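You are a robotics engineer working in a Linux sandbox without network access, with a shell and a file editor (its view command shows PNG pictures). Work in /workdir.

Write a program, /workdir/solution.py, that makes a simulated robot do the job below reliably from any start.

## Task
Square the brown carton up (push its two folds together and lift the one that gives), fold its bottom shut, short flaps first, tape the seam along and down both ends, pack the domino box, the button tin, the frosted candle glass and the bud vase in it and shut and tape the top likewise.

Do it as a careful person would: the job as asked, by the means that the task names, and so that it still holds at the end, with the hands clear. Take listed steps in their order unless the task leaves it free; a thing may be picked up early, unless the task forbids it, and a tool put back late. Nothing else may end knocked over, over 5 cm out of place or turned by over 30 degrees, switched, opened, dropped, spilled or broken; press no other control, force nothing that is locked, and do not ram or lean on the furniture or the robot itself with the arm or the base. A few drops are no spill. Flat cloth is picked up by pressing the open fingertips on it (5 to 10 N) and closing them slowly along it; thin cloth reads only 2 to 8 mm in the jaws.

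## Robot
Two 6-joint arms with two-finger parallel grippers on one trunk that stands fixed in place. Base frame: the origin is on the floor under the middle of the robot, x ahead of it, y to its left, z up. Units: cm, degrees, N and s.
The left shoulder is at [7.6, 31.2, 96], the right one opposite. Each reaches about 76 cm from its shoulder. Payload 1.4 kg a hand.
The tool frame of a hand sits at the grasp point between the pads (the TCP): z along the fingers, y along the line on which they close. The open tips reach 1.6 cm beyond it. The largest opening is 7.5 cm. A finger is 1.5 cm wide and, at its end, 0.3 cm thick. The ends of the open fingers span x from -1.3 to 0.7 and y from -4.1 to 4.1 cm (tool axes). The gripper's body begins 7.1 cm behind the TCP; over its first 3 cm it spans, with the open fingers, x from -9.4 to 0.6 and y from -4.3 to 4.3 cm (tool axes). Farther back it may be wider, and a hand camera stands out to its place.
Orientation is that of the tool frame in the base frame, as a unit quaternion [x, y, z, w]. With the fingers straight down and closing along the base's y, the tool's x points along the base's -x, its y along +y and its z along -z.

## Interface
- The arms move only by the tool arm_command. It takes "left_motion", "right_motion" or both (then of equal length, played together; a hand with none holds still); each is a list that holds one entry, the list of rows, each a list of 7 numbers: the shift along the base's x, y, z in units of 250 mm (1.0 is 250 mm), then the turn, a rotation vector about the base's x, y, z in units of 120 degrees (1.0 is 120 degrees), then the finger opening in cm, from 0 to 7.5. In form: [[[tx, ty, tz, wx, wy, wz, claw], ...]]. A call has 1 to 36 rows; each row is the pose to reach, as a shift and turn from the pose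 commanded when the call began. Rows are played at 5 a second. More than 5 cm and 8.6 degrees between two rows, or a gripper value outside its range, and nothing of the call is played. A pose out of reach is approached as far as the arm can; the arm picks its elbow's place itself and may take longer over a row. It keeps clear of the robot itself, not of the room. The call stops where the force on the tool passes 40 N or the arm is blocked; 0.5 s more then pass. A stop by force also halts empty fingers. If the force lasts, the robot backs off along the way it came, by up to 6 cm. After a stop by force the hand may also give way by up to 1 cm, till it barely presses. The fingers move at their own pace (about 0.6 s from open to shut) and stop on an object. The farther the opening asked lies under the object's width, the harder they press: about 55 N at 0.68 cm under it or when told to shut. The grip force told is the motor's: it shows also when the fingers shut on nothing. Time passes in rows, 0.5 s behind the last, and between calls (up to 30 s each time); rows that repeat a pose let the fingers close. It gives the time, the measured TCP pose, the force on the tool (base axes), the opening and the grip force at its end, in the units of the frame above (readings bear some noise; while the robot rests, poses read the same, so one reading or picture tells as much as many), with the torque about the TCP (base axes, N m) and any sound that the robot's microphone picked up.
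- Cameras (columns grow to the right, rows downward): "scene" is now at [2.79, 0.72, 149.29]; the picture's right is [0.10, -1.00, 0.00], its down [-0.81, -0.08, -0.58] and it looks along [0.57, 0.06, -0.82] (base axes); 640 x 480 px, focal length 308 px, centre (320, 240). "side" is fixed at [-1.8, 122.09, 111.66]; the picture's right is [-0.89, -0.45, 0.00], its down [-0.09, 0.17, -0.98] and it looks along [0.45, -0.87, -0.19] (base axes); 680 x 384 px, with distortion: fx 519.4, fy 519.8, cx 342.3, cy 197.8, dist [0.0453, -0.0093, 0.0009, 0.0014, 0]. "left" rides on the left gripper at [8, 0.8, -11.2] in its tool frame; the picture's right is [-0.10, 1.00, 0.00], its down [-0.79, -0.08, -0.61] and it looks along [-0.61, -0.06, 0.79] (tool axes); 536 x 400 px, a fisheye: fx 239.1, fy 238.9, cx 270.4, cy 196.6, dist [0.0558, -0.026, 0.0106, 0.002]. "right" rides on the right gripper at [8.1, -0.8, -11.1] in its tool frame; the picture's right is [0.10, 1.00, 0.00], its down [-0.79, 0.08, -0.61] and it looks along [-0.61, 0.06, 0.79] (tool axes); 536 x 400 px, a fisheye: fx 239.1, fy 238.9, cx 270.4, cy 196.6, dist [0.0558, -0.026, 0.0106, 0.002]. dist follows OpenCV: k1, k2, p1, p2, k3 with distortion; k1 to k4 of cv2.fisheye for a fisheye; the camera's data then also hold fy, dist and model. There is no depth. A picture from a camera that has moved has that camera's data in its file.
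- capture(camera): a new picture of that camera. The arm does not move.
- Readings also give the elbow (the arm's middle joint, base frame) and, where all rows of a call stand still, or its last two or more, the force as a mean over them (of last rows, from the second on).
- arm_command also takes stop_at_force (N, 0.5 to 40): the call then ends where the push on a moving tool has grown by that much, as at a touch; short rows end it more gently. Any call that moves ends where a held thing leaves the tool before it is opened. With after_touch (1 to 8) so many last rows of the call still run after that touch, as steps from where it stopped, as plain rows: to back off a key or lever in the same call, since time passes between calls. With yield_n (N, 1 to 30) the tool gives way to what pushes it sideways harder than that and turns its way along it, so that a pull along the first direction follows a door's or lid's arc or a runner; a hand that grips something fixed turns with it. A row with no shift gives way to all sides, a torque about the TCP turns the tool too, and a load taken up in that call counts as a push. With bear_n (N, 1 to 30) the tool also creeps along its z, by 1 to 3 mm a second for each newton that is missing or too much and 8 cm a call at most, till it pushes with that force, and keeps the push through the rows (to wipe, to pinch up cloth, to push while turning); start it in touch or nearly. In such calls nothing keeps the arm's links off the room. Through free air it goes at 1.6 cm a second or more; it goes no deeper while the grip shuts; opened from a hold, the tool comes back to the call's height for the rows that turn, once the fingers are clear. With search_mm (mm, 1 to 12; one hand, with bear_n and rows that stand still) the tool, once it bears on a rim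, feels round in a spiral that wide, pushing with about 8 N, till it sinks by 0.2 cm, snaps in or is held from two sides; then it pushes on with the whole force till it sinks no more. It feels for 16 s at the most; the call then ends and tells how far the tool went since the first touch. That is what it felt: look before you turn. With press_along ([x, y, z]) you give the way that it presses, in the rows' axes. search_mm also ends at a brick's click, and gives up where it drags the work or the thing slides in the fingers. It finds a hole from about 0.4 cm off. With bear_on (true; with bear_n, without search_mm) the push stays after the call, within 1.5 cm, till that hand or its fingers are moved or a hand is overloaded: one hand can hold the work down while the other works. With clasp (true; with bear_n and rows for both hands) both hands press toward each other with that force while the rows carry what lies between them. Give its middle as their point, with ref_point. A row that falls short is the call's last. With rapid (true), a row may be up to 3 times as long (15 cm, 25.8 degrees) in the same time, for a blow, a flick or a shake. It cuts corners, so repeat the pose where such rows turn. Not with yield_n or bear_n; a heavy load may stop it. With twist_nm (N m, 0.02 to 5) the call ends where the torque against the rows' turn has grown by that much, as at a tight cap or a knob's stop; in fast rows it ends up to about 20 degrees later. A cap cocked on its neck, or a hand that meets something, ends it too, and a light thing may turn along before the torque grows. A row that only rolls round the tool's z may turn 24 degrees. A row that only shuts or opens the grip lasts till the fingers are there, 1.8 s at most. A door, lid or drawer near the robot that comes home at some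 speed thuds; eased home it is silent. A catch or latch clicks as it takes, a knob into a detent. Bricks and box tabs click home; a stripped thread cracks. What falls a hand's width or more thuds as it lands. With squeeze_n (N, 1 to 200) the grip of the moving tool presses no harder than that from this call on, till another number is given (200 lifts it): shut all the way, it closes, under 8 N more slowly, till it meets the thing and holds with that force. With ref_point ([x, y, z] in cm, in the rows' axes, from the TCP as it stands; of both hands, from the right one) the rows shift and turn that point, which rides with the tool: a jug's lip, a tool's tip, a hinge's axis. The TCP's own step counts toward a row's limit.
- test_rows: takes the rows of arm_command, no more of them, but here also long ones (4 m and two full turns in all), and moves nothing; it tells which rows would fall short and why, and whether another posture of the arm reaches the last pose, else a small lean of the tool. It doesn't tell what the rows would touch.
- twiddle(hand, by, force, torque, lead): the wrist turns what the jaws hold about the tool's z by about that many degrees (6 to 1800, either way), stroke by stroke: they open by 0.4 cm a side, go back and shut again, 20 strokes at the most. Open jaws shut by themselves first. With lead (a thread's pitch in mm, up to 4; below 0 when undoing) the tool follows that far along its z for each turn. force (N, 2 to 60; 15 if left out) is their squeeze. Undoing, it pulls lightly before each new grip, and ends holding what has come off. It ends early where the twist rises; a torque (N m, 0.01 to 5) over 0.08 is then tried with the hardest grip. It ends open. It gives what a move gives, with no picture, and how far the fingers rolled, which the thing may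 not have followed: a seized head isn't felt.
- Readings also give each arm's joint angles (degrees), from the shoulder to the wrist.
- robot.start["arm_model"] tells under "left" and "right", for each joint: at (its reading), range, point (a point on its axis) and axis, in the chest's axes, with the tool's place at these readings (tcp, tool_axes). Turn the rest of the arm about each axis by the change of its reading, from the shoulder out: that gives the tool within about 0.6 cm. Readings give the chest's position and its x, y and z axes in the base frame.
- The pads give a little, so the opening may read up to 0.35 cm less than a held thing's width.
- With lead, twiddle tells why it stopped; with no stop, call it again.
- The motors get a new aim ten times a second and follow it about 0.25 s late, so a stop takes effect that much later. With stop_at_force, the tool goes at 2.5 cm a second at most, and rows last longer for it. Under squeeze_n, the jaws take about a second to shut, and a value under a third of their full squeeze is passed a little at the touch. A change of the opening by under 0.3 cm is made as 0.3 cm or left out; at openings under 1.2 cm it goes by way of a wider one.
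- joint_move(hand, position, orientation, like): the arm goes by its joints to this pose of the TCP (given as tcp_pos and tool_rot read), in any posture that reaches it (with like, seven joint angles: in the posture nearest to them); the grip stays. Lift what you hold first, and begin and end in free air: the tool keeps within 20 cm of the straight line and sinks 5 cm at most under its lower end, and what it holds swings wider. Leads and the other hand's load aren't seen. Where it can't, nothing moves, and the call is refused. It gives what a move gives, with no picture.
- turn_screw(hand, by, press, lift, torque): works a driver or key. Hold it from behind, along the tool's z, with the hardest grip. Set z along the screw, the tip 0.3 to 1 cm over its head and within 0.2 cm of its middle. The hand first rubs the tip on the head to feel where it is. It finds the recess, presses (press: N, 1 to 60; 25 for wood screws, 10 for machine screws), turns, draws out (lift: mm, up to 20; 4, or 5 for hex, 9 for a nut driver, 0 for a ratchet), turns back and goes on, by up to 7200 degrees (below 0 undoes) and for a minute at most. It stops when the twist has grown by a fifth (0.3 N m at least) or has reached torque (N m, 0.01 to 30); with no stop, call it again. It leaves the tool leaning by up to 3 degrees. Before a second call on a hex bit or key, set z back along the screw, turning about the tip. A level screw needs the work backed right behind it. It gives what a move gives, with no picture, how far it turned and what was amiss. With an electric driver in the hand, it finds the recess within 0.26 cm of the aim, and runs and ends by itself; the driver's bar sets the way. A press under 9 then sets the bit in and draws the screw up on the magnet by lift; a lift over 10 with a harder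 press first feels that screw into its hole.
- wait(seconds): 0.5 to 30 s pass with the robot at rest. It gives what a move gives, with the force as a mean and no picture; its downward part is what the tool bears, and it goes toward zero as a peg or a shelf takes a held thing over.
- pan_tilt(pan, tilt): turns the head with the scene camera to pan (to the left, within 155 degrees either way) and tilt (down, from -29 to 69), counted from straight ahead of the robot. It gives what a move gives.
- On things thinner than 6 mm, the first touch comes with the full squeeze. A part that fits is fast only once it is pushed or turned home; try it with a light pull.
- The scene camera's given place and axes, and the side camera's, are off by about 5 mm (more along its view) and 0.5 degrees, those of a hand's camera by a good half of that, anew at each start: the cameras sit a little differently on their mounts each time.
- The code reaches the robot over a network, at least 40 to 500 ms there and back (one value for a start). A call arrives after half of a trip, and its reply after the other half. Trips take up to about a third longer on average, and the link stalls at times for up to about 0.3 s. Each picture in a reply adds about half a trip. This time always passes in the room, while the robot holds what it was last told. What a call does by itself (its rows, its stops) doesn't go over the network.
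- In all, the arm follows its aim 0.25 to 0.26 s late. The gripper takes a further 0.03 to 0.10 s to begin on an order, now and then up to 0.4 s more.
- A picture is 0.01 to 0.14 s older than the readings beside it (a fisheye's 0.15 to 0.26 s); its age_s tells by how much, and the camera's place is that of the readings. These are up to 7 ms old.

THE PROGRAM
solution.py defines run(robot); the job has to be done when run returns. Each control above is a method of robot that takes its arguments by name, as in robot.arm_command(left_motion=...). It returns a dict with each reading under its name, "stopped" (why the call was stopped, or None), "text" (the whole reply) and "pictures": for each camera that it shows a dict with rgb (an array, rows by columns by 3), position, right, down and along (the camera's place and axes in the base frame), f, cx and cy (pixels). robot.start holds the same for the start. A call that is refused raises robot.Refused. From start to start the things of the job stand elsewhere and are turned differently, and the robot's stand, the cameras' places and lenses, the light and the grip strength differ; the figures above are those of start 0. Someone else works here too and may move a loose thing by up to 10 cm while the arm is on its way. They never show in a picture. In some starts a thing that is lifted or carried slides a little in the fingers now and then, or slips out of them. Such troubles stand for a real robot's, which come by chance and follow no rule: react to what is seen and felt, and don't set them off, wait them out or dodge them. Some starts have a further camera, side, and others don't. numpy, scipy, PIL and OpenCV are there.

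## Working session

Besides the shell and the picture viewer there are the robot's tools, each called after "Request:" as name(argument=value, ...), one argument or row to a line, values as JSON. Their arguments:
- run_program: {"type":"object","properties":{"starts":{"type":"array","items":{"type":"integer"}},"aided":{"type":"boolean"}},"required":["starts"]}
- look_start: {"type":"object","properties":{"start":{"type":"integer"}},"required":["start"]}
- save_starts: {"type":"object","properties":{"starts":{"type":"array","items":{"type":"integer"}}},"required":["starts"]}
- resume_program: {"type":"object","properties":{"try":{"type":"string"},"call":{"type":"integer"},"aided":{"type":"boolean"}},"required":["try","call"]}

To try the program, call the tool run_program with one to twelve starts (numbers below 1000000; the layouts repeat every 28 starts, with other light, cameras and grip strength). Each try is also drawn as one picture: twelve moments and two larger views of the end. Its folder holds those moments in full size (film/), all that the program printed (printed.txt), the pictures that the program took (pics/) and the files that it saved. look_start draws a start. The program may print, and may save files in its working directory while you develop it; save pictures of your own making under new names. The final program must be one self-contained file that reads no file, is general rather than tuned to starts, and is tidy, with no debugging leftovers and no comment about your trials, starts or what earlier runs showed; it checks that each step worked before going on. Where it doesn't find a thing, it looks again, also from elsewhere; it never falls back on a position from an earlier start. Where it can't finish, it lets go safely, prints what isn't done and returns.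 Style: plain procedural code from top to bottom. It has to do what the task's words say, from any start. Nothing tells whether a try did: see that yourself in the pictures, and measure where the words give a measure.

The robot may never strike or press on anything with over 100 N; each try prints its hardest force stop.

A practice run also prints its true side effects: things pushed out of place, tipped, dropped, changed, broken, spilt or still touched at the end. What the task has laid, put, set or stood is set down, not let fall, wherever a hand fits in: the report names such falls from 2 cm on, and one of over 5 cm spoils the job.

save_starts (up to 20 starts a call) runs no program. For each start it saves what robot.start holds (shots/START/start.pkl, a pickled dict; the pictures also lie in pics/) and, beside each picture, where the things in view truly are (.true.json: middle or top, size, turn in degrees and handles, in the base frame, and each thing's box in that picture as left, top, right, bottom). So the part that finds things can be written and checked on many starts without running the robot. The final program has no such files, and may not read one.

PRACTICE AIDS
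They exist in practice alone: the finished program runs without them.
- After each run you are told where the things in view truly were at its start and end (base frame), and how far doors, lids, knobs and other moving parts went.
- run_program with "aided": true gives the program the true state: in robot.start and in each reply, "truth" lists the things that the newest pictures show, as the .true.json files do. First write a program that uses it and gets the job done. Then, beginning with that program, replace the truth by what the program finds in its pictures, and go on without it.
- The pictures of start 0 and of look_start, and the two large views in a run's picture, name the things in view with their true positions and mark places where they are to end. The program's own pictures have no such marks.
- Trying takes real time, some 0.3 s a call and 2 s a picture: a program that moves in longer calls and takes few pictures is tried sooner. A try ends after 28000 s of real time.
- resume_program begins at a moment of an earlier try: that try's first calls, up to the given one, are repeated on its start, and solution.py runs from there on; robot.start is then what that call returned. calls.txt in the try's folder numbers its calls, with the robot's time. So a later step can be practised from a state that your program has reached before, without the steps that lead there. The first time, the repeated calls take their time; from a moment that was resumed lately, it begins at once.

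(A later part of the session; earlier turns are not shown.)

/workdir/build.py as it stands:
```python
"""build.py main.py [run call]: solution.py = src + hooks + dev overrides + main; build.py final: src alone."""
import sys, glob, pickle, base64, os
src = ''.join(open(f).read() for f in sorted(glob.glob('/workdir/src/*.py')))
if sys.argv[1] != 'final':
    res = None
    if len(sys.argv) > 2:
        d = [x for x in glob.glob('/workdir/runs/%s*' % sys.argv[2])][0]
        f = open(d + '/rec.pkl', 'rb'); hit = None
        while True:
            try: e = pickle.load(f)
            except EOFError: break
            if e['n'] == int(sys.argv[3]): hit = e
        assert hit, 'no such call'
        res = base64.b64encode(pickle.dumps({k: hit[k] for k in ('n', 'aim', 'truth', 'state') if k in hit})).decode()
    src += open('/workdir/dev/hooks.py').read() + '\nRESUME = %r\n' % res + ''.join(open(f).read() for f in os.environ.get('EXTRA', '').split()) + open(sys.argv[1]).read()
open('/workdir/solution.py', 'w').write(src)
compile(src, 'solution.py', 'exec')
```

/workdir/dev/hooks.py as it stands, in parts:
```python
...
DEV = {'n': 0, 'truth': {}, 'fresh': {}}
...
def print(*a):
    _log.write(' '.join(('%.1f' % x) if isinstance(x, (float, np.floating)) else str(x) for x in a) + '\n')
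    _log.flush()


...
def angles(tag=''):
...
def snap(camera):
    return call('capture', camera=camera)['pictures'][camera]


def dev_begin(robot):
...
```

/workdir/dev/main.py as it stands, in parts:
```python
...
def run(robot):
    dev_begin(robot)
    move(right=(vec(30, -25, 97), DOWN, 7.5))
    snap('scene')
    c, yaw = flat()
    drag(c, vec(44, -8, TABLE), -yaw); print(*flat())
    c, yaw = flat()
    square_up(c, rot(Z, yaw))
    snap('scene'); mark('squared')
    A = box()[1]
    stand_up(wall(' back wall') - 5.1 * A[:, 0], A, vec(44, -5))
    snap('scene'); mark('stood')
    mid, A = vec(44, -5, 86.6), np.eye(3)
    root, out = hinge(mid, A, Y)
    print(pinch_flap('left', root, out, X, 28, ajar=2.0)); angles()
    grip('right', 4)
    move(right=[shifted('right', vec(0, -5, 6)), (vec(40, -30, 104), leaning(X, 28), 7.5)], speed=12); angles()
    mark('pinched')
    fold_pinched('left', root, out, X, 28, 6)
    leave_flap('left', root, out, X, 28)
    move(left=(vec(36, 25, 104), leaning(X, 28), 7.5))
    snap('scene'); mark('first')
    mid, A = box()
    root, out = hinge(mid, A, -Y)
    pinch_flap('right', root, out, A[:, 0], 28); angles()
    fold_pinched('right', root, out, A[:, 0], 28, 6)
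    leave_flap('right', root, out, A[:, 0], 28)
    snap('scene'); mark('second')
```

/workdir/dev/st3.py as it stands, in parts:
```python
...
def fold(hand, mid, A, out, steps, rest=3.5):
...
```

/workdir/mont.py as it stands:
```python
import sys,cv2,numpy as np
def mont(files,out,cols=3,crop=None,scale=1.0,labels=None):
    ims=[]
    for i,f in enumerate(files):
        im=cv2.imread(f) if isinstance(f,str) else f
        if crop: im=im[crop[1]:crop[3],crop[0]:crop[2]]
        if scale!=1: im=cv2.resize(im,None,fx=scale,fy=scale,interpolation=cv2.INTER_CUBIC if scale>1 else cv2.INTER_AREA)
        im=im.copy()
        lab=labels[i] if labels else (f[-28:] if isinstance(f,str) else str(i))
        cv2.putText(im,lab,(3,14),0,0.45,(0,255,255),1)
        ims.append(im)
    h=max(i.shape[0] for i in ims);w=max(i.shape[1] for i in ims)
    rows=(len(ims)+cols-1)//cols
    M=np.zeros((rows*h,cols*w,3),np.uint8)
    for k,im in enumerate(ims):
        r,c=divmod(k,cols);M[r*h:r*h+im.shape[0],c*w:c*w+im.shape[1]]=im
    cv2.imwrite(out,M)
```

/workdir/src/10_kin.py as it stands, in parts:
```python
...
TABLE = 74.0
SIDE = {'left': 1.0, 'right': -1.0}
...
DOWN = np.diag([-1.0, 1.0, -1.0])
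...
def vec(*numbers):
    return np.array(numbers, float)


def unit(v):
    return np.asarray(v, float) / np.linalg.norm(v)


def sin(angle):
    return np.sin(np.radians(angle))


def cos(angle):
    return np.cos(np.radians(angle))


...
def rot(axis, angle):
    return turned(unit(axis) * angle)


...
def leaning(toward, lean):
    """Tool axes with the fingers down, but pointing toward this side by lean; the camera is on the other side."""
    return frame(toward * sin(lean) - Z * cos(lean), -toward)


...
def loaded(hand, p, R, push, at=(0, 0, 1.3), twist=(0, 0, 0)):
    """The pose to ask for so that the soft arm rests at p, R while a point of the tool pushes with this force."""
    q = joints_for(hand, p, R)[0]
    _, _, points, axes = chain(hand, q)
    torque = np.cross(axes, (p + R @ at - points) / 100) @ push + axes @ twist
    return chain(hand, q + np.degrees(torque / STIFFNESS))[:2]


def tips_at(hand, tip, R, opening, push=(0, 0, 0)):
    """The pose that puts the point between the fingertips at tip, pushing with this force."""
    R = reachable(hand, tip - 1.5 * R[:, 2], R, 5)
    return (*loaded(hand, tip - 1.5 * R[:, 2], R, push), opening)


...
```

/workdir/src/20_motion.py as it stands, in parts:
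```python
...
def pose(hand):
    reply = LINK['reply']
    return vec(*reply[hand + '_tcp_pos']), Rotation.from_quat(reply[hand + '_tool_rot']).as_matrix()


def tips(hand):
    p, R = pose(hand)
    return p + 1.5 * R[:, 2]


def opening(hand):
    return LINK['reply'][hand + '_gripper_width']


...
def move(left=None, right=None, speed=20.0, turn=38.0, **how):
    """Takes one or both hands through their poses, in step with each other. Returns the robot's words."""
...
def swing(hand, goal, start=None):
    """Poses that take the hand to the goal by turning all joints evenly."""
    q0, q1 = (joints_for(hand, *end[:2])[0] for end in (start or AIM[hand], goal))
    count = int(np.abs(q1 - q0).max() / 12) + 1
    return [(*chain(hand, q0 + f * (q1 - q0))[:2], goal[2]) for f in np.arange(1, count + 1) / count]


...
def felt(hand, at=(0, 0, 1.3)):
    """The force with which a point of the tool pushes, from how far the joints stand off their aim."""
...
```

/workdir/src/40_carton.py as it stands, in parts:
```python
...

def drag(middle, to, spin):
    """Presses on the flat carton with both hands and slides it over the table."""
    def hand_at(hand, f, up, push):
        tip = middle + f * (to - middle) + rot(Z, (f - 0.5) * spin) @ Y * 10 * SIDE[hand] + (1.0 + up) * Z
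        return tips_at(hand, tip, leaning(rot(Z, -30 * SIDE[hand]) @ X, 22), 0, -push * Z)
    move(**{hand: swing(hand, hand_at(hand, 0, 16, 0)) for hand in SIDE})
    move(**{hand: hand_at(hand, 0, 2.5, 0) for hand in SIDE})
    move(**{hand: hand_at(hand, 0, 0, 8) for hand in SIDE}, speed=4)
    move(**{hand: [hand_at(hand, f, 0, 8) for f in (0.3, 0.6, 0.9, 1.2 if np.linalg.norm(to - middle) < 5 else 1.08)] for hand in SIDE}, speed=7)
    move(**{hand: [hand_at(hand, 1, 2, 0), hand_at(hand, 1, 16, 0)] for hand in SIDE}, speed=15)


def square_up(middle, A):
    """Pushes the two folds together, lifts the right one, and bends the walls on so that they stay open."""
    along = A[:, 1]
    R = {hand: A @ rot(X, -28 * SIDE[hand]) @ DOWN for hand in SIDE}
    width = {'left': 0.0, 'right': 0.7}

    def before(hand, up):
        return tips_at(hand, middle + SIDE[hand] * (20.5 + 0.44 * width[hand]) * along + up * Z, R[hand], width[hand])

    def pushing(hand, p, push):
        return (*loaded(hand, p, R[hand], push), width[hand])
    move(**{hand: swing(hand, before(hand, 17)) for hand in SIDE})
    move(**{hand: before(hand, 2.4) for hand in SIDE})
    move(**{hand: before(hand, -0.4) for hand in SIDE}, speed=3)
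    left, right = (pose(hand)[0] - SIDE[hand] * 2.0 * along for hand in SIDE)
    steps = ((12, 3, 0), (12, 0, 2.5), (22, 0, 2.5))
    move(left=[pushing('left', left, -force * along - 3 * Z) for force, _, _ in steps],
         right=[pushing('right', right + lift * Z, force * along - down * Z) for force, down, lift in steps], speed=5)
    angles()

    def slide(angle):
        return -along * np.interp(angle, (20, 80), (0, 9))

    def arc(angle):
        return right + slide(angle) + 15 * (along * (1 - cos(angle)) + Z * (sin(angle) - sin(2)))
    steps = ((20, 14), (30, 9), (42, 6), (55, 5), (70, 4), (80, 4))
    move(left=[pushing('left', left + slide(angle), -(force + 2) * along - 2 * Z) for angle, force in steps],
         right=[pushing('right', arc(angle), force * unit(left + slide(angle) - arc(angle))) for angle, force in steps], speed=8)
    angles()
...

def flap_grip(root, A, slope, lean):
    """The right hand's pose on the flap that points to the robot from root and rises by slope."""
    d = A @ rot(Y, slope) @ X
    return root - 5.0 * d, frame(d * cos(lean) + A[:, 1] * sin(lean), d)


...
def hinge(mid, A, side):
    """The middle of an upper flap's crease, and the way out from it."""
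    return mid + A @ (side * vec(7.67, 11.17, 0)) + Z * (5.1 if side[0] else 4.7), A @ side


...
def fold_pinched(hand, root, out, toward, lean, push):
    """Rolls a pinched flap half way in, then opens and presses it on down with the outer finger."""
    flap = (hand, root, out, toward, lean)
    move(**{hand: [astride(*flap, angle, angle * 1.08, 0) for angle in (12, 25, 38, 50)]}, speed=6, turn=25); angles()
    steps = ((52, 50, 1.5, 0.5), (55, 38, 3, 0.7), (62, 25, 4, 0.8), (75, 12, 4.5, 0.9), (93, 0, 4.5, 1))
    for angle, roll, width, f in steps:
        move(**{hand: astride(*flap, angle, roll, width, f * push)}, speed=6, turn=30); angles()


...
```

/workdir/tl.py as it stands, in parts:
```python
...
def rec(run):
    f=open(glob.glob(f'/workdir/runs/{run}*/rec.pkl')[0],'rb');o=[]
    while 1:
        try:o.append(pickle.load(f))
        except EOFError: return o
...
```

```bash
cd /workdir; python - <<'E'
s=open('dev/main.py').read()
s=s.replace('vec(44, -5))','vec(42, -3.5))').replace('vec(44, -5, 86.6)','vec(42, -3.5, 86.6)').replace("hinge(mid, A, Y)\n","hinge(mid, A, Y); root = root + 1.5 * X\n").replace("hinge(mid, A, -Y)\n","hinge(mid, A, -Y); root = root + 1.5 * X\n").replace('out, X, 28','out, X, 44').replace('A[:, 0], 28','A[:, 0], 44')
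open('dev/main.py','w').write(s)
s=open('src/40_carton.py').read()
s=s.replace('(12, 25, 38, 50)','(12, 25, 36, 46)').replace('((52, 50, 1.5, 0.5), (55, 38, 3, 0.7)','((48, 46, 1.5, 0.5), (53, 36, 3, 0.7)')
open('src/40_carton.py','w').write(s)
E
python build.py dev/main.py
```

```text
(no output)
```

Request:
run_program(
  starts=[30],
  aided=true,
)

```text
start 30: the program crashed; ended at 49 s after 21 calls; force stops 0; side effects: none; picture: runs/086_start30/film.png
truly, at the start (base frame, cm): brown carton middle [45.9, 0.6, 74.2], turned -94.0 degrees; domino box middle [76.9, 38.0, 75.7], turned -177.0 degrees; brown carton inside top [41.4, 0.9, 81.8], turned -94.0 degrees; button tin middle [66.2, 24.9, 75.7], turned 152.0 degrees; frosted candle glass middle [71.4, -9.8, 77.2], turned 155.0 degrees; bud vase middle [73.3, -26.9, 77.6], turned -66.0 degrees; brown carton back bottom flap middle [35.9, -13.7, 75.1], turned to 0.0 degrees (shut 90.0, open 0.0); brown carton front bottom flap middle [37.0, 1.2, 74.2], turned to 0.0 degrees (shut 90.0, open 0.0); brown carton left bottom flap middle [37.6, 4.7, 74.8], turned to 0.0 degrees (shut 90.0, open 0.0); short shaker middle [42.5, 40.0, 76.7], turned -101.0 degrees; brown carton back wall middle [44.7, -14.4, 75.1], turned to 178.0 degrees (shut 90.0, open 0.0); brown carton left wall middle [46.1, 4.1, 74.8], turned to 2.0 degrees (shut 90.0, open 0.0); tall shaker middle [46.5, 26.0, 78.7], turned -81.0 degrees; brown carton back top flap middle [53.6, -15.0, 75.1], turned to 0.0 degrees (shut 90.0, open 0.0); brown carton front top flap middle [54.7, -0.1, 74.2], turned to 0.0 degrees (shut 90.0, open 0.0); brown carton left top flap middle [54.6, 3.4, 74.8], turned to 0.0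 degrees (shut 90.0, open 0.0)
truly, at the end (base frame, cm): brown carton middle [52.8, 6.1, 74.2], turned -88.0 degrees; domino box middle [76.9, 38.0, 75.7], turned -177.0 degrees; brown carton inside top [48.4, 5.9, 81.8], turned -88.0 degrees; button tin middle [66.2, 24.9, 75.7], turned 152.0 degrees; frosted candle glass middle [71.4, -9.8, 77.2], turned 155.0 degrees; bud vase middle [73.3, -26.9, 77.6], turned -66.0 degrees; brown carton back bottom flap middle [44.5, -9.2, 75.1], turned to -0.6 degrees (shut 90.0, open 0.0); brown carton right bottom flap middle [45.0, -12.7, 74.5], turned to 0.6 degrees (shut 90.0, open 0.0); brown carton back wall middle [53.4, -8.9, 75.1], turned to 178.0 degrees (shut 90.0, open 0.0); brown carton right wall middle [53.5, -12.4, 74.4], turned to 2.0 degrees (shut 90.0, open 0.0); tall shaker middle [46.5, 26.0, 78.7], turned -81.0 degrees; brown carton front bottom flap middle [44.0, 5.8, 74.2], turned to 0.7 degrees (shut 90.0, open 0.0); brown carton left bottom flap middle [44.2, 9.3, 74.9], turned to -0.4 degrees (shut 90.0, open 0.0); brown carton back top flap middle [62.2, -8.6, 75.1], turned to 0.1 degrees (shut 90.0, open 0.0); short shaker middle [42.5, 40.0, 76.7], turned -101.0 degrees; brown carton left wall middle [52.7, 9.6, 74.8], turned to 2.0 degrees (shut 90.0, open 0.0)
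truly, parts that move: brown carton back bottom flap turns from 90 (shut) to 0 (open) degrees: 0 at the start, -0.7 to 0.3 on the way, -0.6 at the end; brown carton front bottom flap turns from 90 (shut) to 0 (open) degrees: 0 at the start, 0 to 1 on the way, 0.7 at the end; brown carton left bottom flap turns from 90 (shut) to 0 (open) degrees: 0 at the start, -1 to 0 on the way, -0.4 at the end; brown carton back wall turns from 90 (shut) to 0 (open) degrees: 178 at the start, 178 to 178 on the way, 178 at the end; brown carton left wall turns from 90 (shut) to 0 (open) degrees: 2 at the start, 2 to 2 on the way, 2 at the end; brown carton back top flap turns from 90 (shut) to 0 (open) degrees: 0 at the start, -0.1 to 0.1 on the way, 0.1 at the end; brown carton front top flap turns from 90 (shut) to 0 (open) degrees: 0 at the start, 0 to 0.6 on the way, 0.5 at the end; brown carton left top flap turns from 90 (shut) to 0 (open) degrees: 0 at the start, -0.9 to 0 on the way, -0.6 at the end
Traceback (most recent call last):
  File "solution.py", line 622, in run
    stand_up(wall(' back wall') - 5.1 * A[:, 0], A, vec(42, -3.5))
    ~~~~~~~~^^^^^^^^^^^^^^^^^^^^^^^^^^^^^^^^^^^^^^^^^^^^^^^^^^^^^^
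  File "solution.py", line 375, in stand_up
    move(right=[(*flap_grip(root + 5 * Z, A, 65, 45), 0), (*flap_grip(end + vec(-8, 0, 6), np.eye(3), 90, 45), 0),
    ~~~~^^^^^^^^^^^^^^^^^^^^^^^^^^^^^^^^^^^^^^^^^^^^^^^^^^^^^^^^^^^^^^^^^^^^^^^^^^^^^^^^^^^^^^^^^^^^^^^^^^^^^^^^^^
  File "solution.py", line 551, in move
    return _move(*a, **kw)
  File "solution.py", line 258, in move
    raise Trouble('an arm was stopped on its way')
<run_path>.Trouble: an arm was stopped on its way
```

```bash
cd /workdir; cut -c1-150 runs/086*/log.txt | sed -n '8,200p' | grep -v capture
```

```text
[45.3 -7.  74. ] -4.0
#8 t=15 | L [46.5 14.4 92.5] e[-0.2  0.3  0.1] r[0. 1. 1.] F[ 0. -1. -1.] g0.00 | R [ 43.5 -28.6  92.4] e[-0.2 -0.2  0.1] r[-0.  1. -0.] F[ 0.  1. -1.
#9 t=16 | L [46.2 14.3 77.7] e[-0.5  0.2 -0.1] r[0. 1. 0.] F[ 1. -0. -0.] g0.00 | R [ 43.2 -28.5  77.6] e[-0.6 -0.  -0.1] r[ 0.  1. -1.] F[ 1. -0.  0.
#10 t=18 | L [47.  14.2 75.6] e[0.3 0.  0.7] r[-0. -0.  1.] F[-0. -1. -2.] g0.00 | R [ 43.9 -28.6  75.5] e[ 0.1 -0.1  0.5] r[ 0. -0. -1.] F[ 0.  1. -2
#11 t=22 | L [46.7 11.3 75.9] e[ 2.1  8.2 -2.9] r[15. -3.  5.] F[ -1. -20.  -3.] g0.00 | R [ 44.1 -25.9  78.2] e[ 1.  -8.1 -3.5] r[-18.  -3.  -2.] F[ 
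     wall 2.0 bot 0 0 0 - top 0 0 0 - [45.5 -7.1 75.8] 85.7
#12 t=25 | L [47.1  9.4 75.7] e[ 1.3  8.7 -0.3] r[14.  0.  3.] F[ -0. -19. -10.] g0.00 | R [ 44.3 -25.4  89.1] e[ 0.  -3.5 -0.5] r[-6. -0. -1.] F[ 1. 
     wall 2.0 bot 0 0 0 - top 0 0 0 - [45.7 -7.5 81.2] 85.0
#13 t=26 | R [ 44.5 -26.1  86.4] e[ 0.4 -4.3 -0.4] r[-8. -1. -2.] F[-0.  9. -2.] g0.51  
#14 t=29 | L [41.8 22.  95.5] e[-0.1  0.2 -0.2] r[1. 1. 0.] F[ 0. -0.  1.] g0.00  ['heard: thud']
#15 t=32 | R [ 44.9 -10.5  83.5] e[0.1 0.  0.1] r[ 0. -0.  0.] F[-0.  0. -0.] g0.61  
     wall 2.0 bot 1 -1 -1 - top 1 -0 -1 - [45.3 -4.  74.7] 87.7
#16 t=36 | R [ 44.  -25.1  94.4] e[-0.1 -0.1 -0.5] r[0. 0. 0.] F[ 0. -1.  2.] g0.61  
     wall 2.0 bot 1 -1 -1 - top - -0 -1 - [45.3 -4.  74.7] 87.7
MARK squared 17 t=36
#18 t=41 | R [ 31.3 -12.1  85. ] e[ 0.2 -0.   0.3] r[ 0. -1. -0.] F[ 1.  1. -2.] g7.48  
#19 t=44 | R [ 34.7 -11.9  76.9] e[-1.5 -0.8 -2. ] r[-2.  5.  0.] F[ 1. -0.  3.] g7.51  
     wall 2.0 bot 1 -1 -1 - top 1 -0 -1 - [45.3 -4.  74.7] 87.7
#20 t=47 | R [ 33.2 -12.   75.8] e[-3.  -0.9 -3.2] r[-3.  9.  1.] F[3. 0. 3.] g2.55  
     wall 2.0 bot 1 0 -1 - top 1 -0 -1 - [45.2 -4.  74.8] 86.9
#21 t=49 | R [ 37.4 -11.   82.9] e[-11.7  -7.5 -16.8] r[ -1. -37.  -2.] F[ 247.  262. -357.] g0.00 stopped in row 3 (right hand): the held thing left 
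```

```bash
cd /workdir; sed -n '3,7p;11,12p' runs/086*/log.txt; grep -v capture runs/036*/log.txt | sed -n 1,7p | cut -c1-220
```

```text
#3 t=6 | L [45.3  3.  92.8] e[ 0.1 -0.4  0.4] r[-0. -1. -0.] F[ 0.  0. -1.] g0.00 | R [ 44.7 -17.2  92.4] e[ 0.1 -0.1  0. ] r[ 0. -0.  0.] F[-0.  0.  0.] g0.00  
#4 t=7 | L [44.5  3.5 78.6] e[-0.7  0.1 -0.3] r[1. 1. 0.] F[ 1. -0. -0.] g0.00 | R [ 43.8 -17.3  78.5] e[-0.7 -0.2 -0.4] r[-0.  2.  0.] F[1. 0. 1.] g0.00  
#5 t=9 | L [44.   3.9 76.5] e[ 1.3 -1.2  2.9] r[-2. -4.  0.] F[  2.  -1. -11.] g0.00 | R [ 43.6 -17.5  76.8] e[1.7 0.6 2.5] r[ 1. -4.  0.] F[  3.   1. -13.] g0.00  
#6 t=10 | L [43.7  3.5 76.5] e[ 3.3 -0.4  2.8] r[-1. -7.  1.] F[-1. -2. -9.] g0.00 | R [ 43.6 -17.8  76.9] e[2.5 1.5 2.5] r[ 3. -5.  1.] F[  1.  -0. -11.] g0.00  
#7 t=12 | L [43.7  2.8 92.2] e[ 0.5  0.5 -0.2] r[ 1. -1.  1.] F[-1. -1.  1.] g0.00 | R [ 43.8 -17.9  92.2] e[-0.1  0.4 -0.2] r[1. 0. 0.] F[ 0. -1.  1.] g0.00  
#10 t=18 | L [47.  14.2 75.6] e[0.3 0.  0.7] r[-0. -0.  1.] F[-0. -1. -2.] g0.00 | R [ 43.9 -28.6  75.5] e[ 0.1 -0.1  0.5] r[ 0. -0. -1.] F[ 0.  1. -2.] g0.61  
#11 t=22 | L [46.7 11.3 75.9] e[ 2.1  8.2 -2.9] r[15. -3.  5.] F[ -1. -20.  -3.] g0.00 | R [ 44.1 -25.9  78.2] e[ 1.  -8.1 -3.5] r[-18.  -3.  -2.] F[ 2. 20. -0.] g0.44  
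#2  t=3.7 | L p[46.5 13.9 78. ] e[-0.3  0.2  0.7] r[ 1.  0. -0.] F[0. 0. 1.] g0.00/39 | R p[ 43.7 -28.1  78.3] e[-0.2 -0.3  0.8] r[-1.  1. -1.] F[0. 0. 2.] g0.75/0  
#3  t=5.3 | L p[47.2 13.8 75.6] e[0.4 0.1 1.3] r[ 1. -1. -0.] F[-3.  1.  3.] g0.00/39 | R p[ 44.4 -28.1  75.5] e[ 0.5 -0.3  1. ] r[-1. -1. -1.] F[0. 0. 3.] g0.75/0  
#4  t=9.7 | L p[46.8 11.3 76. ] e[ 2.3  8.9 -3.2] r[17. -4.  5.] F[-6. 24.  2.] g0.00/39 | R p[ 43.8 -25.9  77.3] e[ 0.5 -8.8 -4.8] r[-20.  -2.  -1.] F[ -0. -22.  -1.] g0.54/0  
      wall 6.8 bot FBLR 0 0 0 - top 0 0 0 - C [45.8, 0.3, 74.2] -94.0 0 I [41.3, 0.7, 81.8] -94.0
#5  t=11.4 | L p[46.8  9.2 75.9] e[ 0.7  4.4 -0.8] r[ 8. -1.  2.] F[-6. 12.  1.] g0.00/39 | R p[ 44.5 -26.4  84. ] e[ 0.1 -2.8 -1.3] r[-5. -0. -1.] F[-1. -7.  1.] g0.68/0  
      wall 35.1 bot FBLR 0 0 0 - top 0 0 0 - C [45.8, -2.2, 74.2] -93.0 0 I [41.4, -1.9, 81.8] -93.0
span 36.6 39.1
```

```bash
cd /workdir; cat > q.py <<'E'
from tl import *
for n in range(10,40):
    try: R=rec('%03d'%n)
    except Exception as e: continue
    d=glob.glob('runs/%03d*'%n)[0]
    o=[]
    for e in R:
        T=e['truth']; w=T.get('brown carton left wall',{}).get('now'); r=e['r']
        if 'left_tcp_pos' not in r or w is None: continue
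        if r['left_tcp_pos'][2]<77.5 and r['right_tcp_pos'][2]<82 and abs(r['left_force'][1])>6:
            from scipy.spatial.transform import Rotation as Ro
            lean=lambda h: np.degrees(np.arcsin(abs(Ro.from_quat(r[h+'_tool_rot']).as_matrix()[1,2])))
            o.append('[F%.0f/%.0f zL%.1f zR%.1f l%.0f/%.0f g%.1f/%.1f w%.1f]'%(r['left_force'][1],r['right_force'][1],r['left_tcp_pos'][2],r['right_tcp_pos'][2],lean('left'),lean('right'),r['left_gripper_width'],r['right_gripper_width'],w))
            if w>15: break
    if o: print(d[5:],*o[-7:])
E
./py q.py
```

```text
011_start6 [F12/-11 zL75.6 zR76.3 l40/5 g0.0/0.0 w2.0] [F18/-17 zL75.7 zR76.3 l41/5 g0.0/0.0 w2.0] [F25/-24 zL75.8 zR76.3 l41/6 g0.0/0.0 w2.0] [F11/-10 zL75.2 zR77.7 l39/33 g0.0/0.0 w2.0] [F19/-20 zL75.3 zR76.5 l39/33 g0.0/0.0 w2.0] [F21/-20 zL75.3 zR76.5 l39/33 g0.0/0.0 w2.0] [F9/-7 zL75.0 zR75.7 l36/26 g0.0/0.0 w2.0]
012_start3 [F12/-6 zL75.8 zR75.4 l27/26 g0.0/0.0 w2.0] [F9/-7 zL76.1 zR76.1 l29/31 g0.0/0.0 w2.0] [F16/-14 zL76.1 zR76.1 l29/31 g0.0/0.0 w2.0] [F20/-18 zL76.2 zR76.2 l29/31 g0.0/0.0 w2.1] [F20/-19 zL76.2 zR76.7 l29/31 g0.0/0.0 w3.9] [F20/-18 zL76.2 zR78.7 l29/32 g0.0/0.0 w11.6] [F20/-18 zL76.2 zR78.7 l29/32 g0.0/0.0 w11.9]
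013_start3 [F20/-19 zL76.2 zR78.7 l29/32 g0.0/0.0 w11.9] [F12/-14 zL76.1 zR81.0 l28/30 g0.0/0.0 w21.2]
014_start3 [F20/-19 zL76.2 zR78.7 l29/32 g0.0/0.0 w11.9]
025_start2 [F16/-15 zL75.8 zR75.8 l28/28 g0.0/0.0 w2.0] [F21/-18 zL75.8 zR75.8 l28/28 g0.0/0.0 w2.0] [F21/-20 zL75.8 zR76.1 l28/28 g0.0/0.0 w2.0] [F20/-20 zL75.8 zR77.4 l28/29 g0.0/0.0 w2.0] [F21/-20 zL75.8 zR78.6 l28/29 g0.0/0.0 w2.0]
026_start58 [F12/-10 zL76.1 zR76.3 l31/31 g0.0/2.0 w2.0] [F8/-8 zL75.9 zR77.2 l31/32 g0.0/2.0 w2.0] [F11/-9 zL76.0 zR77.6 l31/32 g0.0/2.0 w2.0] [F13/-13 zL76.0 zR77.7 l31/32 g0.0/2.0 w2.0] [F16/-16 zL76.0 zR77.8 l31/32 g0.0/2.1 w2.0] [F18/-18 zL76.0 zR77.9 l31/32 g0.0/2.1 w2.0] [F24/-21 zL76.1 zR77.9 l32/32 g0.0/2.1 w6.6]
027_start2 [F23/-21 zL75.8 zR77.8 l30/31 g0.0/0.5 w8.4]
032_start2 [F22/-22 zL75.8 zR77.6 l30/30 g0.0/0.5 w8.0]
036_start30 [F24/-22 zL76.0 zR77.3 l30/30 g0.0/0.5 w6.8]
```

```bash
cd /workdir; cat > dev/sq.py <<'E'
def flat():
    t = DEV['truth']['brown carton']
    A = rot(Z, t['yaw'] + 90)
    return vec(*t['centre'][:2], TABLE) - 7.5 * A[:, 1], t['yaw'] + 90
def theta(): return DEV['truth']['brown carton left wall']['now']
def attempt(lean, width, down=3, first=False):
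    middle, yaw = flat(); A = rot(Z, yaw); along = A[:, 1]
    R = {hand: A @ rot(X, -lean[hand] * SIDE[hand]) @ DOWN for hand in SIDE}
    def before(hand, up):
        return tips_at(hand, middle + SIDE[hand] * (20.0 + 0.44 * width[hand]) * along + up * Z, R[hand], width[hand])
    def pushing(hand, p, push):
        return (*loaded(hand, p, R[hand], push), width[hand])
    if first: move(**{hand: swing(hand, before(hand, 17)) for hand in SIDE})
    move(**{hand: before(hand, 2.0) for hand in SIDE})
    move(**{hand: before(hand, -0.4) for hand in SIDE}, speed=3)
    left, right = (pose(hand)[0] - SIDE[hand] * 1.5 * along for hand in SIDE)
    z0 = pose('left')[0][2], pose('right')[0][2]
    t0 = theta()
    move(left=pushing('left', left, -8 * along - down * Z), right=pushing('right', right, 8 * along - down * Z), speed=5)
    out = []
    for F in (10, 14, 18, 22, 26):
        move(left=pushing('left', left, -F * along - 3 * Z), right=pushing('right', right + 0.7 * Z, F * along), speed=5)
        out.append(theta())
        if theta() > t0 + 0.4: break
    print('TRY', list(lean.values()), list(width.values()), 'down', down, 'rest', t0, 'F', F, out, 'dz', pose('left')[0][2] - z0[0], pose('right')[0][2] - z0[1], 'felt', felt('left').round(0), 'g', opening('right'))
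    move(**{hand: [before(hand, 0.5), before(hand, 2.5)] for hand in SIDE}, speed=10)
def run(robot):
    dev_begin(robot)
    move(right=(vec(30, -25, 97), DOWN, 7.5))
    snap('scene')
    first = True
    for l, gl, r, gr in ((28, 0, 28, 0), (22, 0, 28, 1.3), (28, 0, 28, 1.3), (35, 0, 28, 1.3), (28, 0, 28, 0.7), (35, 0, 28, 0.7), (35, 0, 35, 0.4), (35, 0, 35, 0.9), (28, 0, 28, 1.8), (28, 0.4, 28, 1.3)):
        attempt(dict(left=l, right=r), dict(left=gl, right=gr), first=first); first = False
E
python build.py dev/sq.py
```

```text
(no output)
```

Request:
run_program(
  starts=[30,58],
  aided=true,
)

```text
start 30: the program ran to its end; ended at 101 s after 78 calls; force stops 0; side effects: none; picture: runs/087_start30/film.png
truly, at the start (base frame, cm): brown carton middle [45.9, 0.6, 74.2], turned -94.0 degrees; domino box middle [76.9, 38.0, 75.7], turned -177.0 degrees; brown carton inside top [41.4, 0.9, 81.8], turned -94.0 degrees; button tin middle [66.2, 24.9, 75.7], turned 152.0 degrees; frosted candle glass middle [71.4, -9.8, 77.2], turned 155.0 degrees; bud vase middle [73.3, -26.9, 77.6], turned -66.0 degrees; brown carton back bottom flap middle [35.9, -13.7, 75.1], turned to 0.0 degrees (shut 90.0, open 0.0); brown carton front bottom flap middle [37.0, 1.2, 74.2], turned to 0.0 degrees (shut 90.0, open 0.0); brown carton left bottom flap middle [37.6, 4.7, 74.8], turned to 0.0 degrees (shut 90.0, open 0.0); short shaker middle [42.5, 40.0, 76.7], turned -101.0 degrees; brown carton back wall middle [44.7, -14.4, 75.1], turned to 178.0 degrees (shut 90.0, open 0.0); brown carton left wall middle [46.1, 4.1, 74.8], turned to 2.0 degrees (shut 90.0, open 0.0); tall shaker middle [46.5, 26.0, 78.7], turned -81.0 degrees; brown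 carton back top flap middle [53.6, -15.0, 75.1], turned to 0.0 degrees (shut 90.0, open 0.0); brown carton front top flap middle [54.7, -0.1, 74.2], turned to 0.0 degrees (shut 90.0, open 0.0); brown carton left top flap middle [54.6, 3.4, 74.8], turned to 0.0 degrees (shut 90.0, open 0.0)
truly, at the end (base frame, cm): brown carton middle [40.9, 0.4, 74.2], turned -93.0 degrees; domino box middle [76.9, 38.0, 75.7], turned -177.0 degrees; brown carton inside top [36.5, 0.6, 81.8], turned -93.0 degrees; button tin middle [66.2, 24.9, 75.7], turned 152.0 degrees; frosted candle glass middle [71.4, -9.8, 77.2], turned 155.0 degrees; bud vase middle [73.3, -26.9, 77.6], turned -66.0 degrees; brown carton left wall middle [41.1, 3.9, 74.8], turned to 2.0 degrees (shut 90.0, open 0.0); brown carton right wall middle [40.0, -18.1, 74.4], turned to 2.0 degrees (shut 90.0, open 0.0); brown carton left bottom flap middle [32.6, 4.3, 74.8], turned to 0.0 degrees (shut 90.0, open 0.0); brown carton right top flap middle [48.5, -18.5, 74.4], turned to 0.1 degrees (shut 90.0, open 0.0); brown carton left top flap middle [49.6, 3.5, 74.8], turned to 0.0 degrees (shut 90.0, open 0.0); brown carton right bottom flap middle [31.5, -17.7, 74.4], turned to -0.1 degrees (shut 90.0, open 0.0); brown carton back wall middle [40.2, -14.6, 75.1], turned to 178.0 degrees (shut 90.0, open 0.0); tall shaker middle [46.4, 26.5, 78.7], turned -81.0 degrees; brown carton front bottom flap middle [32.1, 0.8, 74.2], turned to 0.1 degrees (shut 90.0, open 0.0); brown carton back top flap middle [49.0, -15.0, 75.1], turned to 0.1 degrees (shut 90.0, open 0.0)
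truly, parts that move: brown carton back bottom flap turns from 90 (shut) to 0 (open) degrees: 0 at the start, 0 to 0.1 on the way, 0.1 at the end; brown carton front bottom flap turns from 90 (shut) to 0 (open) degrees: 0 at the start, 0 to 0.1 on the way, 0.1 at the end; brown carton left bottom flap turns from 90 (shut) to 0 (open) degrees: 0 at the start, 0 to 0 on the way, 0 at the end; brown carton back wall turns from 90 (shut) to 0 (open) degrees: 178 at the start, 176.4 to 178 on the way, 178 at the end; brown carton left wall turns from 90 (shut) to 0 (open) degrees: 2 at the start, 2 to 3.6 on the way, 2 at the end; brown carton back top flap turns from 90 (shut) to 0 (open) degrees: 0 at the start, 0 to 0.1 on the way, 0.1 at the end; brown carton front top flap turns from 90 (shut) to 0 (open) degrees: 0 at the start, 0 to 0.3 on the way, 0.2 at the end; brown carton left top flap turns from 90 (shut) to 0 (open) degrees: 0 at the start, 0 to 0 on the way, 0 at the end

start 58: the program ran to its end; ended at 106 s after 82 calls; force stops 0; side effects: none; picture: runs/087_start58/film.png
truly, at the start (base frame, cm): brown carton middle [45.9, 0.6, 74.2], turned -94.0 degrees; domino box middle [76.9, 38.0, 75.7], turned -177.0 degrees; brown carton inside top [41.4, 0.9, 81.8], turned -94.0 degrees; button tin middle [66.2, 24.9, 75.7], turned 152.0 degrees; frosted candle glass middle [71.4, -9.8, 77.2], turned 155.0 degrees; bud vase middle [73.3, -26.9, 77.6], turned -66.0 degrees; short shaker middle [42.5, 40.0, 76.7], turned -101.0 degrees; tall shaker middle [46.5, 26.0, 78.7], turned -81.0 degrees; red tape gun middle [54.9, -40.8, 76.9], turned 6.0 degrees; brown carton right bottom flap middle [36.0, -17.3, 74.4], turned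 to -0.0 degrees (shut 90.0, open 0.0); brown carton back bottom flap middle [35.9, -13.7, 75.1], turned to 0.0 degrees (shut 90.0, open 0.0); brown carton back wall middle [44.7, -14.4, 75.1], turned to 178.0 degrees (shut 90.0, open 0.0)
truly, at the end (base frame, cm): brown carton middle [41.5, 0.5, 74.2], turned -92.0 degrees; domino box middle [76.9, 38.0, 75.7], turned -177.0 degrees; brown carton inside top [37.0, 0.6, 81.8], turned -92.0 degrees; button tin middle [66.2, 24.9, 75.7], turned 152.0 degrees; frosted candle glass middle [71.4, -9.8, 77.2], turned 155.0 degrees; bud vase middle [73.3, -26.9, 77.6], turned -66.0 degrees; brown carton left wall middle [41.6, 4.0, 74.8], turned to 2.0 degrees (shut 90.0, open 0.0); brown carton right wall middle [40.9, -18.1, 74.4], turned to 2.0 degrees (shut 90.0, open 0.0); brown carton left bottom flap middle [33.1, 4.2, 74.8], turned to 0.0 degrees (shut 90.0, open 0.0); brown carton left top flap middle [50.1, 3.7, 74.8], turned to 0.0 degrees (shut 90.0, open 0.0); brown carton right bottom flap middle [32.4, -17.8, 74.4], turned to -0.1 degrees (shut 90.0, open 0.0); tall shaker middle [46.5, 26.4, 78.7], turned -81.0 degrees; brown carton back wall middle [41.0, -14.5, 75.1], turned to 178.0 degrees (shut 90.0, open 0.0); brown carton front bottom flap middle [32.6, 0.7, 74.2], turned to 0.1 degrees (shut 90.0, open 0.0); brown carton back bottom flap middle [32.1, -14.2, 75.1], turned to 0.1 degrees (shut 90.0, open 0.0); brown carton front top flap middle [50.4, 0.2, 74.2], turned to 0.3 degrees (shut 90.0, open 0.0)
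truly, parts that move: brown carton right bottom flap turns from 90 (shut) to 0 (open) degrees: -0 at the start, -0.1 to -0 on the way, -0.1 at the end; brown carton back bottom flap turns from 90 (shut) to 0 (open) degrees: 0 at the start, 0 to 0.1 on the way, 0.1 at the end; brown carton back wall turns from 90 (shut) to 0 (open) degrees: 178 at the start, 176.7 to 178 on the way, 178 at the end; brown carton back top flap turns from 90 (shut) to 0 (open) degrees: 0 at the start, 0 to 0.1 on the way, 0.1 at the end; brown carton front bottom flap turns from 90 (shut) to 0 (open) degrees: 0 at the start, 0 to 0.1 on the way, 0.1 at the end; brown carton left bottom flap turns from 90 (shut) to 0 (open) degrees: 0 at the start, 0 to 0 on the way, 0 at the end; brown carton left wall turns from 90 (shut) to 0 (open) degrees: 2 at the start, 2 to 3.3 on the way, 2 at the end; brown carton left top flap turns from 90 (shut) to 0 (open) degrees: 0 at the start, 0 to 0 on the way, 0 at the end
```

```bash
cd /workdir; grep -h TRY runs/087*/log.txt; echo; grep -h TRY runs/088*/log.txt
```

```text
TRY [28, 28] [0, 0] down 3 rest 2.0 F 26 [2.0, 2.0, 2.0, 2.0, 2.0] dz 0.3 0.5 felt [ -2. -25.  -3.] g 0.0
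TRY [22, 28] [0, 1.3] down 3 rest 2.0 F 18 [2.0, 2.0, 3.6] dz 0.2 0.8 felt [ -1. -18.  -4.] g 1.2
TRY [28, 28] [0, 1.3] down 3 rest 2.0 F 18 [2.0, 2.4, 2.5] dz 0.2 0.6 felt [ -1. -16.  -3.] g 1.2
TRY [35, 28] [0, 1.3] down 3 rest 2.0 F 10 [2.6] dz 0.3 0.5 felt [-1. -9. -3.] g 1.2
TRY [28, 28] [0, 0.7] down 3 rest 2.0 F 26 [2.0, 2.0, 2.0, 2.0, 2.0] dz 0.3 0.8 felt [ -2. -25.  -3.] g 0.4
TRY [35, 28] [0, 0.7] down 3 rest 2.0 F 26 [2.0, 2.0, 2.0, 2.0, 2.0] dz 0.3 0.8 felt [ -2. -23.  -2.] g 0.4
TRY [35, 35] [0, 0.4] down 3 rest 2.0 F 26 [2.0, 2.0, 2.0, 2.0, 2.2] dz 0.3 0.6 felt [ -2. -24.  -3.] g 0.2
TRY [35, 35] [0, 0.9] down 3 rest 2.0 F 10 [2.8] dz 0.1 0.6 felt [-1. -9. -3.] g 0.8
TRY [28, 28] [0, 1.8] down 3 rest 2.0 F 26 [2.0, 2.0, 2.0, 2.0, 2.0] dz 0.3 0.9 felt [ -2. -23.  -2.] g 2.0
TRY [28, 28] [0.4, 1.3] down 3 rest 2.0 F 14 [2.0, 3.5] dz 0.2 0.7 felt [ -1. -13.  -3.] g 1.2
TRY [28, 28] [0, 0] down 3 rest 2.0 F 26 [2.0, 2.0, 2.0, 2.0, 2.0] dz 0.3 0.8 felt [ -2. -25.  -4.] g 0.0
TRY [22, 28] [0, 1.3] down 3 rest 2.0 F 18 [2.0, 2.4, 2.5] dz 0.2 0.6 felt [ -2. -16.  -3.] g 1.1
TRY [28, 28] [0, 1.3] down 3 rest 2.0 F 18 [2.0, 2.3, 2.6] dz 0.2 0.7 felt [ -1. -17.  -3.] g 1.1
TRY [35, 28] [0, 1.3] down 3 rest 2.0 F 14 [2.0, 3.0] dz 0.2 0.7 felt [ -1. -13.  -3.] g 1.2
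TRY [28, 28] [0, 0.7] down 3 rest 2.0 F 26 [2.0, 2.0, 2.0, 2.0, 2.0] dz 0.3 0.7 felt [ -2. -24.  -3.] g 0.4
TRY [35, 28] [0, 0.7] down 3 rest 2.0 F 26 [2.0, 2.0, 2.0, 2.0, 2.0] dz 0.3 0.8 felt [ -2. -25.  -3.] g 0.4
TRY [35, 35] [0, 0.4] down 3 rest 2.0 F 26 [2.0, 2.0, 2.0, 2.0, 3.3] dz 0.4 0.7 felt [ -2. -25.  -3.] g 0.2
TRY [35, 35] [0, 0.9] down 3 rest 2.0 F 22 [2.0, 2.4, 2.4, 2.6] dz 0.2 0.7 felt [ -2. -20.  -3.] g 0.8
TRY [28, 28] [0, 1.8] down 3 rest 2.0 F 26 [2.0, 2.0, 2.0, 2.0, 2.0] dz 0.3 1.2 felt [ -2. -23.  -2.] g 2.0
TRY [28, 28] [0.4, 1.3] down 3 rest 2.0 F 14 [2.0, 3.0] dz 0.2 0.6 felt [ -1. -13.  -3.] g 1.1
grep: runs/088*/log.txt: No such file or directory
```

```bash
cd /workdir
python - <<'E'
s=open('/workdir/src/40_carton.py').read()
a=s.index('def drag'); b=s.index('def flap_grip')
s=s[:a]+'''def drag(middle, to, spin):
    """Presses on the flat carton with both hands and slides it over the table."""
    def spot(hand, f):
        return middle + f * (to - middle) + rot(Z, (f - 0.5) * spin) @ Y * 10 * SIDE[hand]

    def hand_at(hand, f, up=0.0, down=0.0, pull=0.0):
        push = pull * unit(spot(hand, 1) - spot(hand, 0)) - down * Z
        return tips_at(hand, spot(hand, f) + (1.0 + up) * Z, leaning(rot(Z, -30 * SIDE[hand]) @ X, 22), 0, push)
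    move(**{hand: swing(hand, hand_at(hand, 0, up=16)) for hand in SIDE})
    move(**{hand: hand_at(hand, 0, up=2.5) for hand in SIDE})
    move(**{hand: hand_at(hand, 0, down=6) for hand in SIDE}, speed=4)
    move(**{hand: [hand_at(hand, f, down=6, pull=4) for f in (0, 0.25, 0.5, 0.75, 1)] for hand in SIDE}, speed=7)
    move(**{hand: [hand_at(hand, 1, down=4), hand_at(hand, 1, up=2), hand_at(hand, 1, up=16)] for hand in SIDE}, speed=15)


def square_up(middle, A, widths):
    """Pushes the two folds together, lifts the right one, and bends the walls on so that they stay open.

    The lower finger of each hand rests on the table, so the opening sets the height at which the upper one meets
    its fold. Tells whether the carton gave."""
    along = A[:, 1]
    R = {hand: A @ rot(X, -28 * SIDE[hand]) @ DOWN for hand in SIDE}
    width = dict(zip(SIDE, widths))

    def before(hand, up):
        return tips_at(hand, middle + SIDE[hand] * (20.5 + 0.44 * width[hand]) * along + up * Z, R[hand], width[hand])

    def pushing(hand, p, push):
        return (*loaded(hand, p, R[hand], push), width[hand])

    def slide(angle):
        return -along * np.interp(angle, (20, 80), (0, 9))

    def arc(angle):
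        return right + slide(angle) + 15 * (along * (1 - cos(angle)) + Z * sin(angle))

    def squeeze(*steps):
        move(left=[pushing('left', left + slide(angle), -force * along - 3 * Z) for angle, force in steps],
             right=[pushing('right', arc(angle), force * unit(left + slide(angle) - arc(angle))) for angle, force in steps],
             speed=7)
        return np.linalg.norm(tips('left') - tips('right'))
    move(**{hand: swing(hand, before(hand, 17)) for hand in SIDE})
    move(**{hand: before(hand, 2.4) for hand in SIDE})
    move(**{hand: before(hand, -0.4) for hand in SIDE}, speed=3)
    left, right = (pose(hand)[0] - SIDE[hand] * 2.0 * along for hand in SIDE)
    move(left=pushing('left', left, -9 * along - 3 * Z), right=pushing('right', right, 9 * along - 3 * Z), speed=5)
    span = np.linalg.norm(tips('left') - tips('right'))
    after = squeeze((2, 16), (5, 24), (12, 24), (22, 15), (32, 10), (44, 7), (56, 6)); angles(); print('span', span, after)
    if after > span - 2.2:
        squeeze((30, 8), (10, 8), (0, 8), (0, 0))
        move(**{hand: [before(hand, 0.5), before(hand, 17)] for hand in SIDE}, speed=10)
        return False
    squeeze((70, 4), (80, 4)); angles()
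    move(right=pushing('right', arc(88), 2 * along - 11 * Z), speed=8)
    p = pose('left')[0]
    move(left=[(p + A @ by, R['left'], width['left']) for by in (vec(0, 2, 1), vec(0, 4, 12), vec(-6, 12, 20))], speed=12)
    steps = ((96, 2, 17), (106, 1, 15), (118, 0, 9), (130, 0, 6), (137, 0, 5))
    move(right=[pushing('right', arc(angle), force * along - down * Z) for angle, force, down in steps], speed=6); angles()
    steps = ((120, 0.5), (105, 0.5), (90, 0.5), (75, 0.5), (60, 7))
    move(right=[pushing('right', arc(angle) + up * Z, 0 * Z) for angle, up in steps], speed=8); angles()
    return True


'''+s[b:]
open('/workdir/src/40_carton.py','w').write(s)
s=open('/workdir/dev/main.py').read()
s=s.replace('square_up(c, rot(Z, yaw))','assert square_up(c, rot(Z, yaw), (0.4, 1.3))')
open('/workdir/dev/main.py','w').write(s)
E
python build.py dev/main.py
cat > lg <<'E'
#!/bin/bash
# lg RUN[_startS] [from-line-pattern] [width]: compact log
f=$(ls -d /workdir/runs/$1*/ | head -1)log.txt
sed -n "/${2:-.}/,\$p" $f | grep -v ' capture ' | sed -E 's/ +/ /g; s/\[ /[/g; s/\. / /g; s/\.\]/]/g; s/-0([] ])/0\1/g; s/ r\[[^]]*\]//g' | cut -c1-${3:-150}
E
chmod +x lg
```

```text
(no output)
```

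Request:
run_program(
  starts=[30],
  aided=true,
)

```text
start 30: the program ran to its end; ended at 97 s after 51 calls; force stops 0; side effects: none; picture: runs/088_start30/film.png
truly, at the start (base frame, cm): brown carton middle [45.9, 0.6, 74.2], turned -94.0 degrees; domino box middle [76.9, 38.0, 75.7], turned -177.0 degrees; brown carton inside top [41.4, 0.9, 81.8], turned -94.0 degrees; button tin middle [66.2, 24.9, 75.7], turned 152.0 degrees; frosted candle glass middle [71.4, -9.8, 77.2], turned 155.0 degrees; bud vase middle [73.3, -26.9, 77.6], turned -66.0 degrees; brown carton back bottom flap middle [35.9, -13.7, 75.1], turned to 0.0 degrees (shut 90.0, open 0.0); brown carton front bottom flap middle [37.0, 1.2, 74.2], turned to 0.0 degrees (shut 90.0, open 0.0); brown carton left bottom flap middle [37.6, 4.7, 74.8], turned to 0.0 degrees (shut 90.0, open 0.0); short shaker middle [42.5, 40.0, 76.7], turned -101.0 degrees; brown carton back wall middle [44.7, -14.4, 75.1], turned to 178.0 degrees (shut 90.0, open 0.0); brown carton left wall middle [46.1, 4.1, 74.8], turned to 2.0 degrees (shut 90.0, open 0.0); tall shaker middle [46.5, 26.0, 78.7], turned -81.0 degrees; brown carton back top flap middle [53.6, -15.0, 75.1], turned to 0.0 degrees (shut 90.0, open 0.0); brown carton front top flap middle [54.7, -0.1, 74.2], turned to 0.0 degrees (shut 90.0, open 0.0); brown carton left top flap middle [54.6, 3.4, 74.8], turned to 0.0 degrees (shut 90.0, open 0.0)
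truly, at the end (base frame, cm): brown carton middle [26.6, -4.4, 85.9], turned -71.0 degrees; domino box middle [76.9, 38.0, 75.7], turned -177.0 degrees; brown carton inside top [33.5, -1.9, 90.8], turned -71.0 degrees; button tin middle [66.2, 24.9, 75.7], turned 152.0 degrees; frosted candle glass middle [71.4, -9.8, 77.2], turned 155.0 degrees; bud vase middle [73.3, -26.9, 77.6], turned -66.0 degrees; brown carton right bottom flap middle [36.9, -12.5, 94.9], turned to 17.7 degrees (shut 90.0, open 0.0); brown carton back bottom flap middle [41.4, -1.6, 95.7], turned to -6.3 degrees (shut 90.0, open 0.0); brown carton front bottom flap middle [25.9, -4.5, 94.7], turned to -0.6 degrees (shut 90.0, open 0.0); brown carton right wall middle [37.7, -13.7, 86.6], turned to 80.9 degrees (shut 90.0, open 0.0); brown carton back wall middle [41.6, -1.7, 86.9], turned to 99.1 degrees (shut 90.0, open 0.0); brown carton left bottom flap middle [30.2, 6.2, 94.4], turned to 19.8 degrees (shut 90.0, open 0.0); brown carton right top flap middle [38.3, -13.6, 78.1], turned to 1.4 degrees (shut 90.0, open 0.0); brown carton left wall middle [30.5, 7.5, 86.1], turned to 80.9 degrees (shut 90.0, open 0.0); tall shaker middle [46.5, 26.0, 78.7], turned -81.0 degrees; brown carton back top flap middle [42.2, -1.7, 78.0], turned to 0.5 degrees (shut 90.0, open 0.0)
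truly, parts that move: brown carton back bottom flap turns from 90 (shut) to 0 (open) degrees: 0 at the start, -29.6 to 0.2 on the way, -6.3 at the end; brown carton front bottom flap turns from 90 (shut) to 0 (open) degrees: 0 at the start, -3.2 to 0 on the way, -0.6 at the end; brown carton left bottom flap turns from 90 (shut) to 0 (open) degrees: 0 at the start, 0 to 46.3 on the way, 19.8 at the end; brown carton back wall turns from 90 (shut) to 0 (open) degrees: 178 at the start, 45 to 178 on the way, 99.1 at the end; brown carton left wall turns from 90 (shut) to 0 (open) degrees: 2 at the start, 2 to 135 on the way, 80.9 at the end; brown carton back top flap turns from 90 (shut) to 0 (open) degrees: 0 at the start, 0 to 3.9 on the way, 0.5 at the end; brown carton front top flap turns from 90 (shut) to 0 (open) degrees: 0 at the start, 0 to 5.2 on the way, 0.1 at the end; brown carton left top flap turns from 90 (shut) to 0 (open) degrees: 0 at the start, -0.6 to 0 on the way, -0.6 at the end
```

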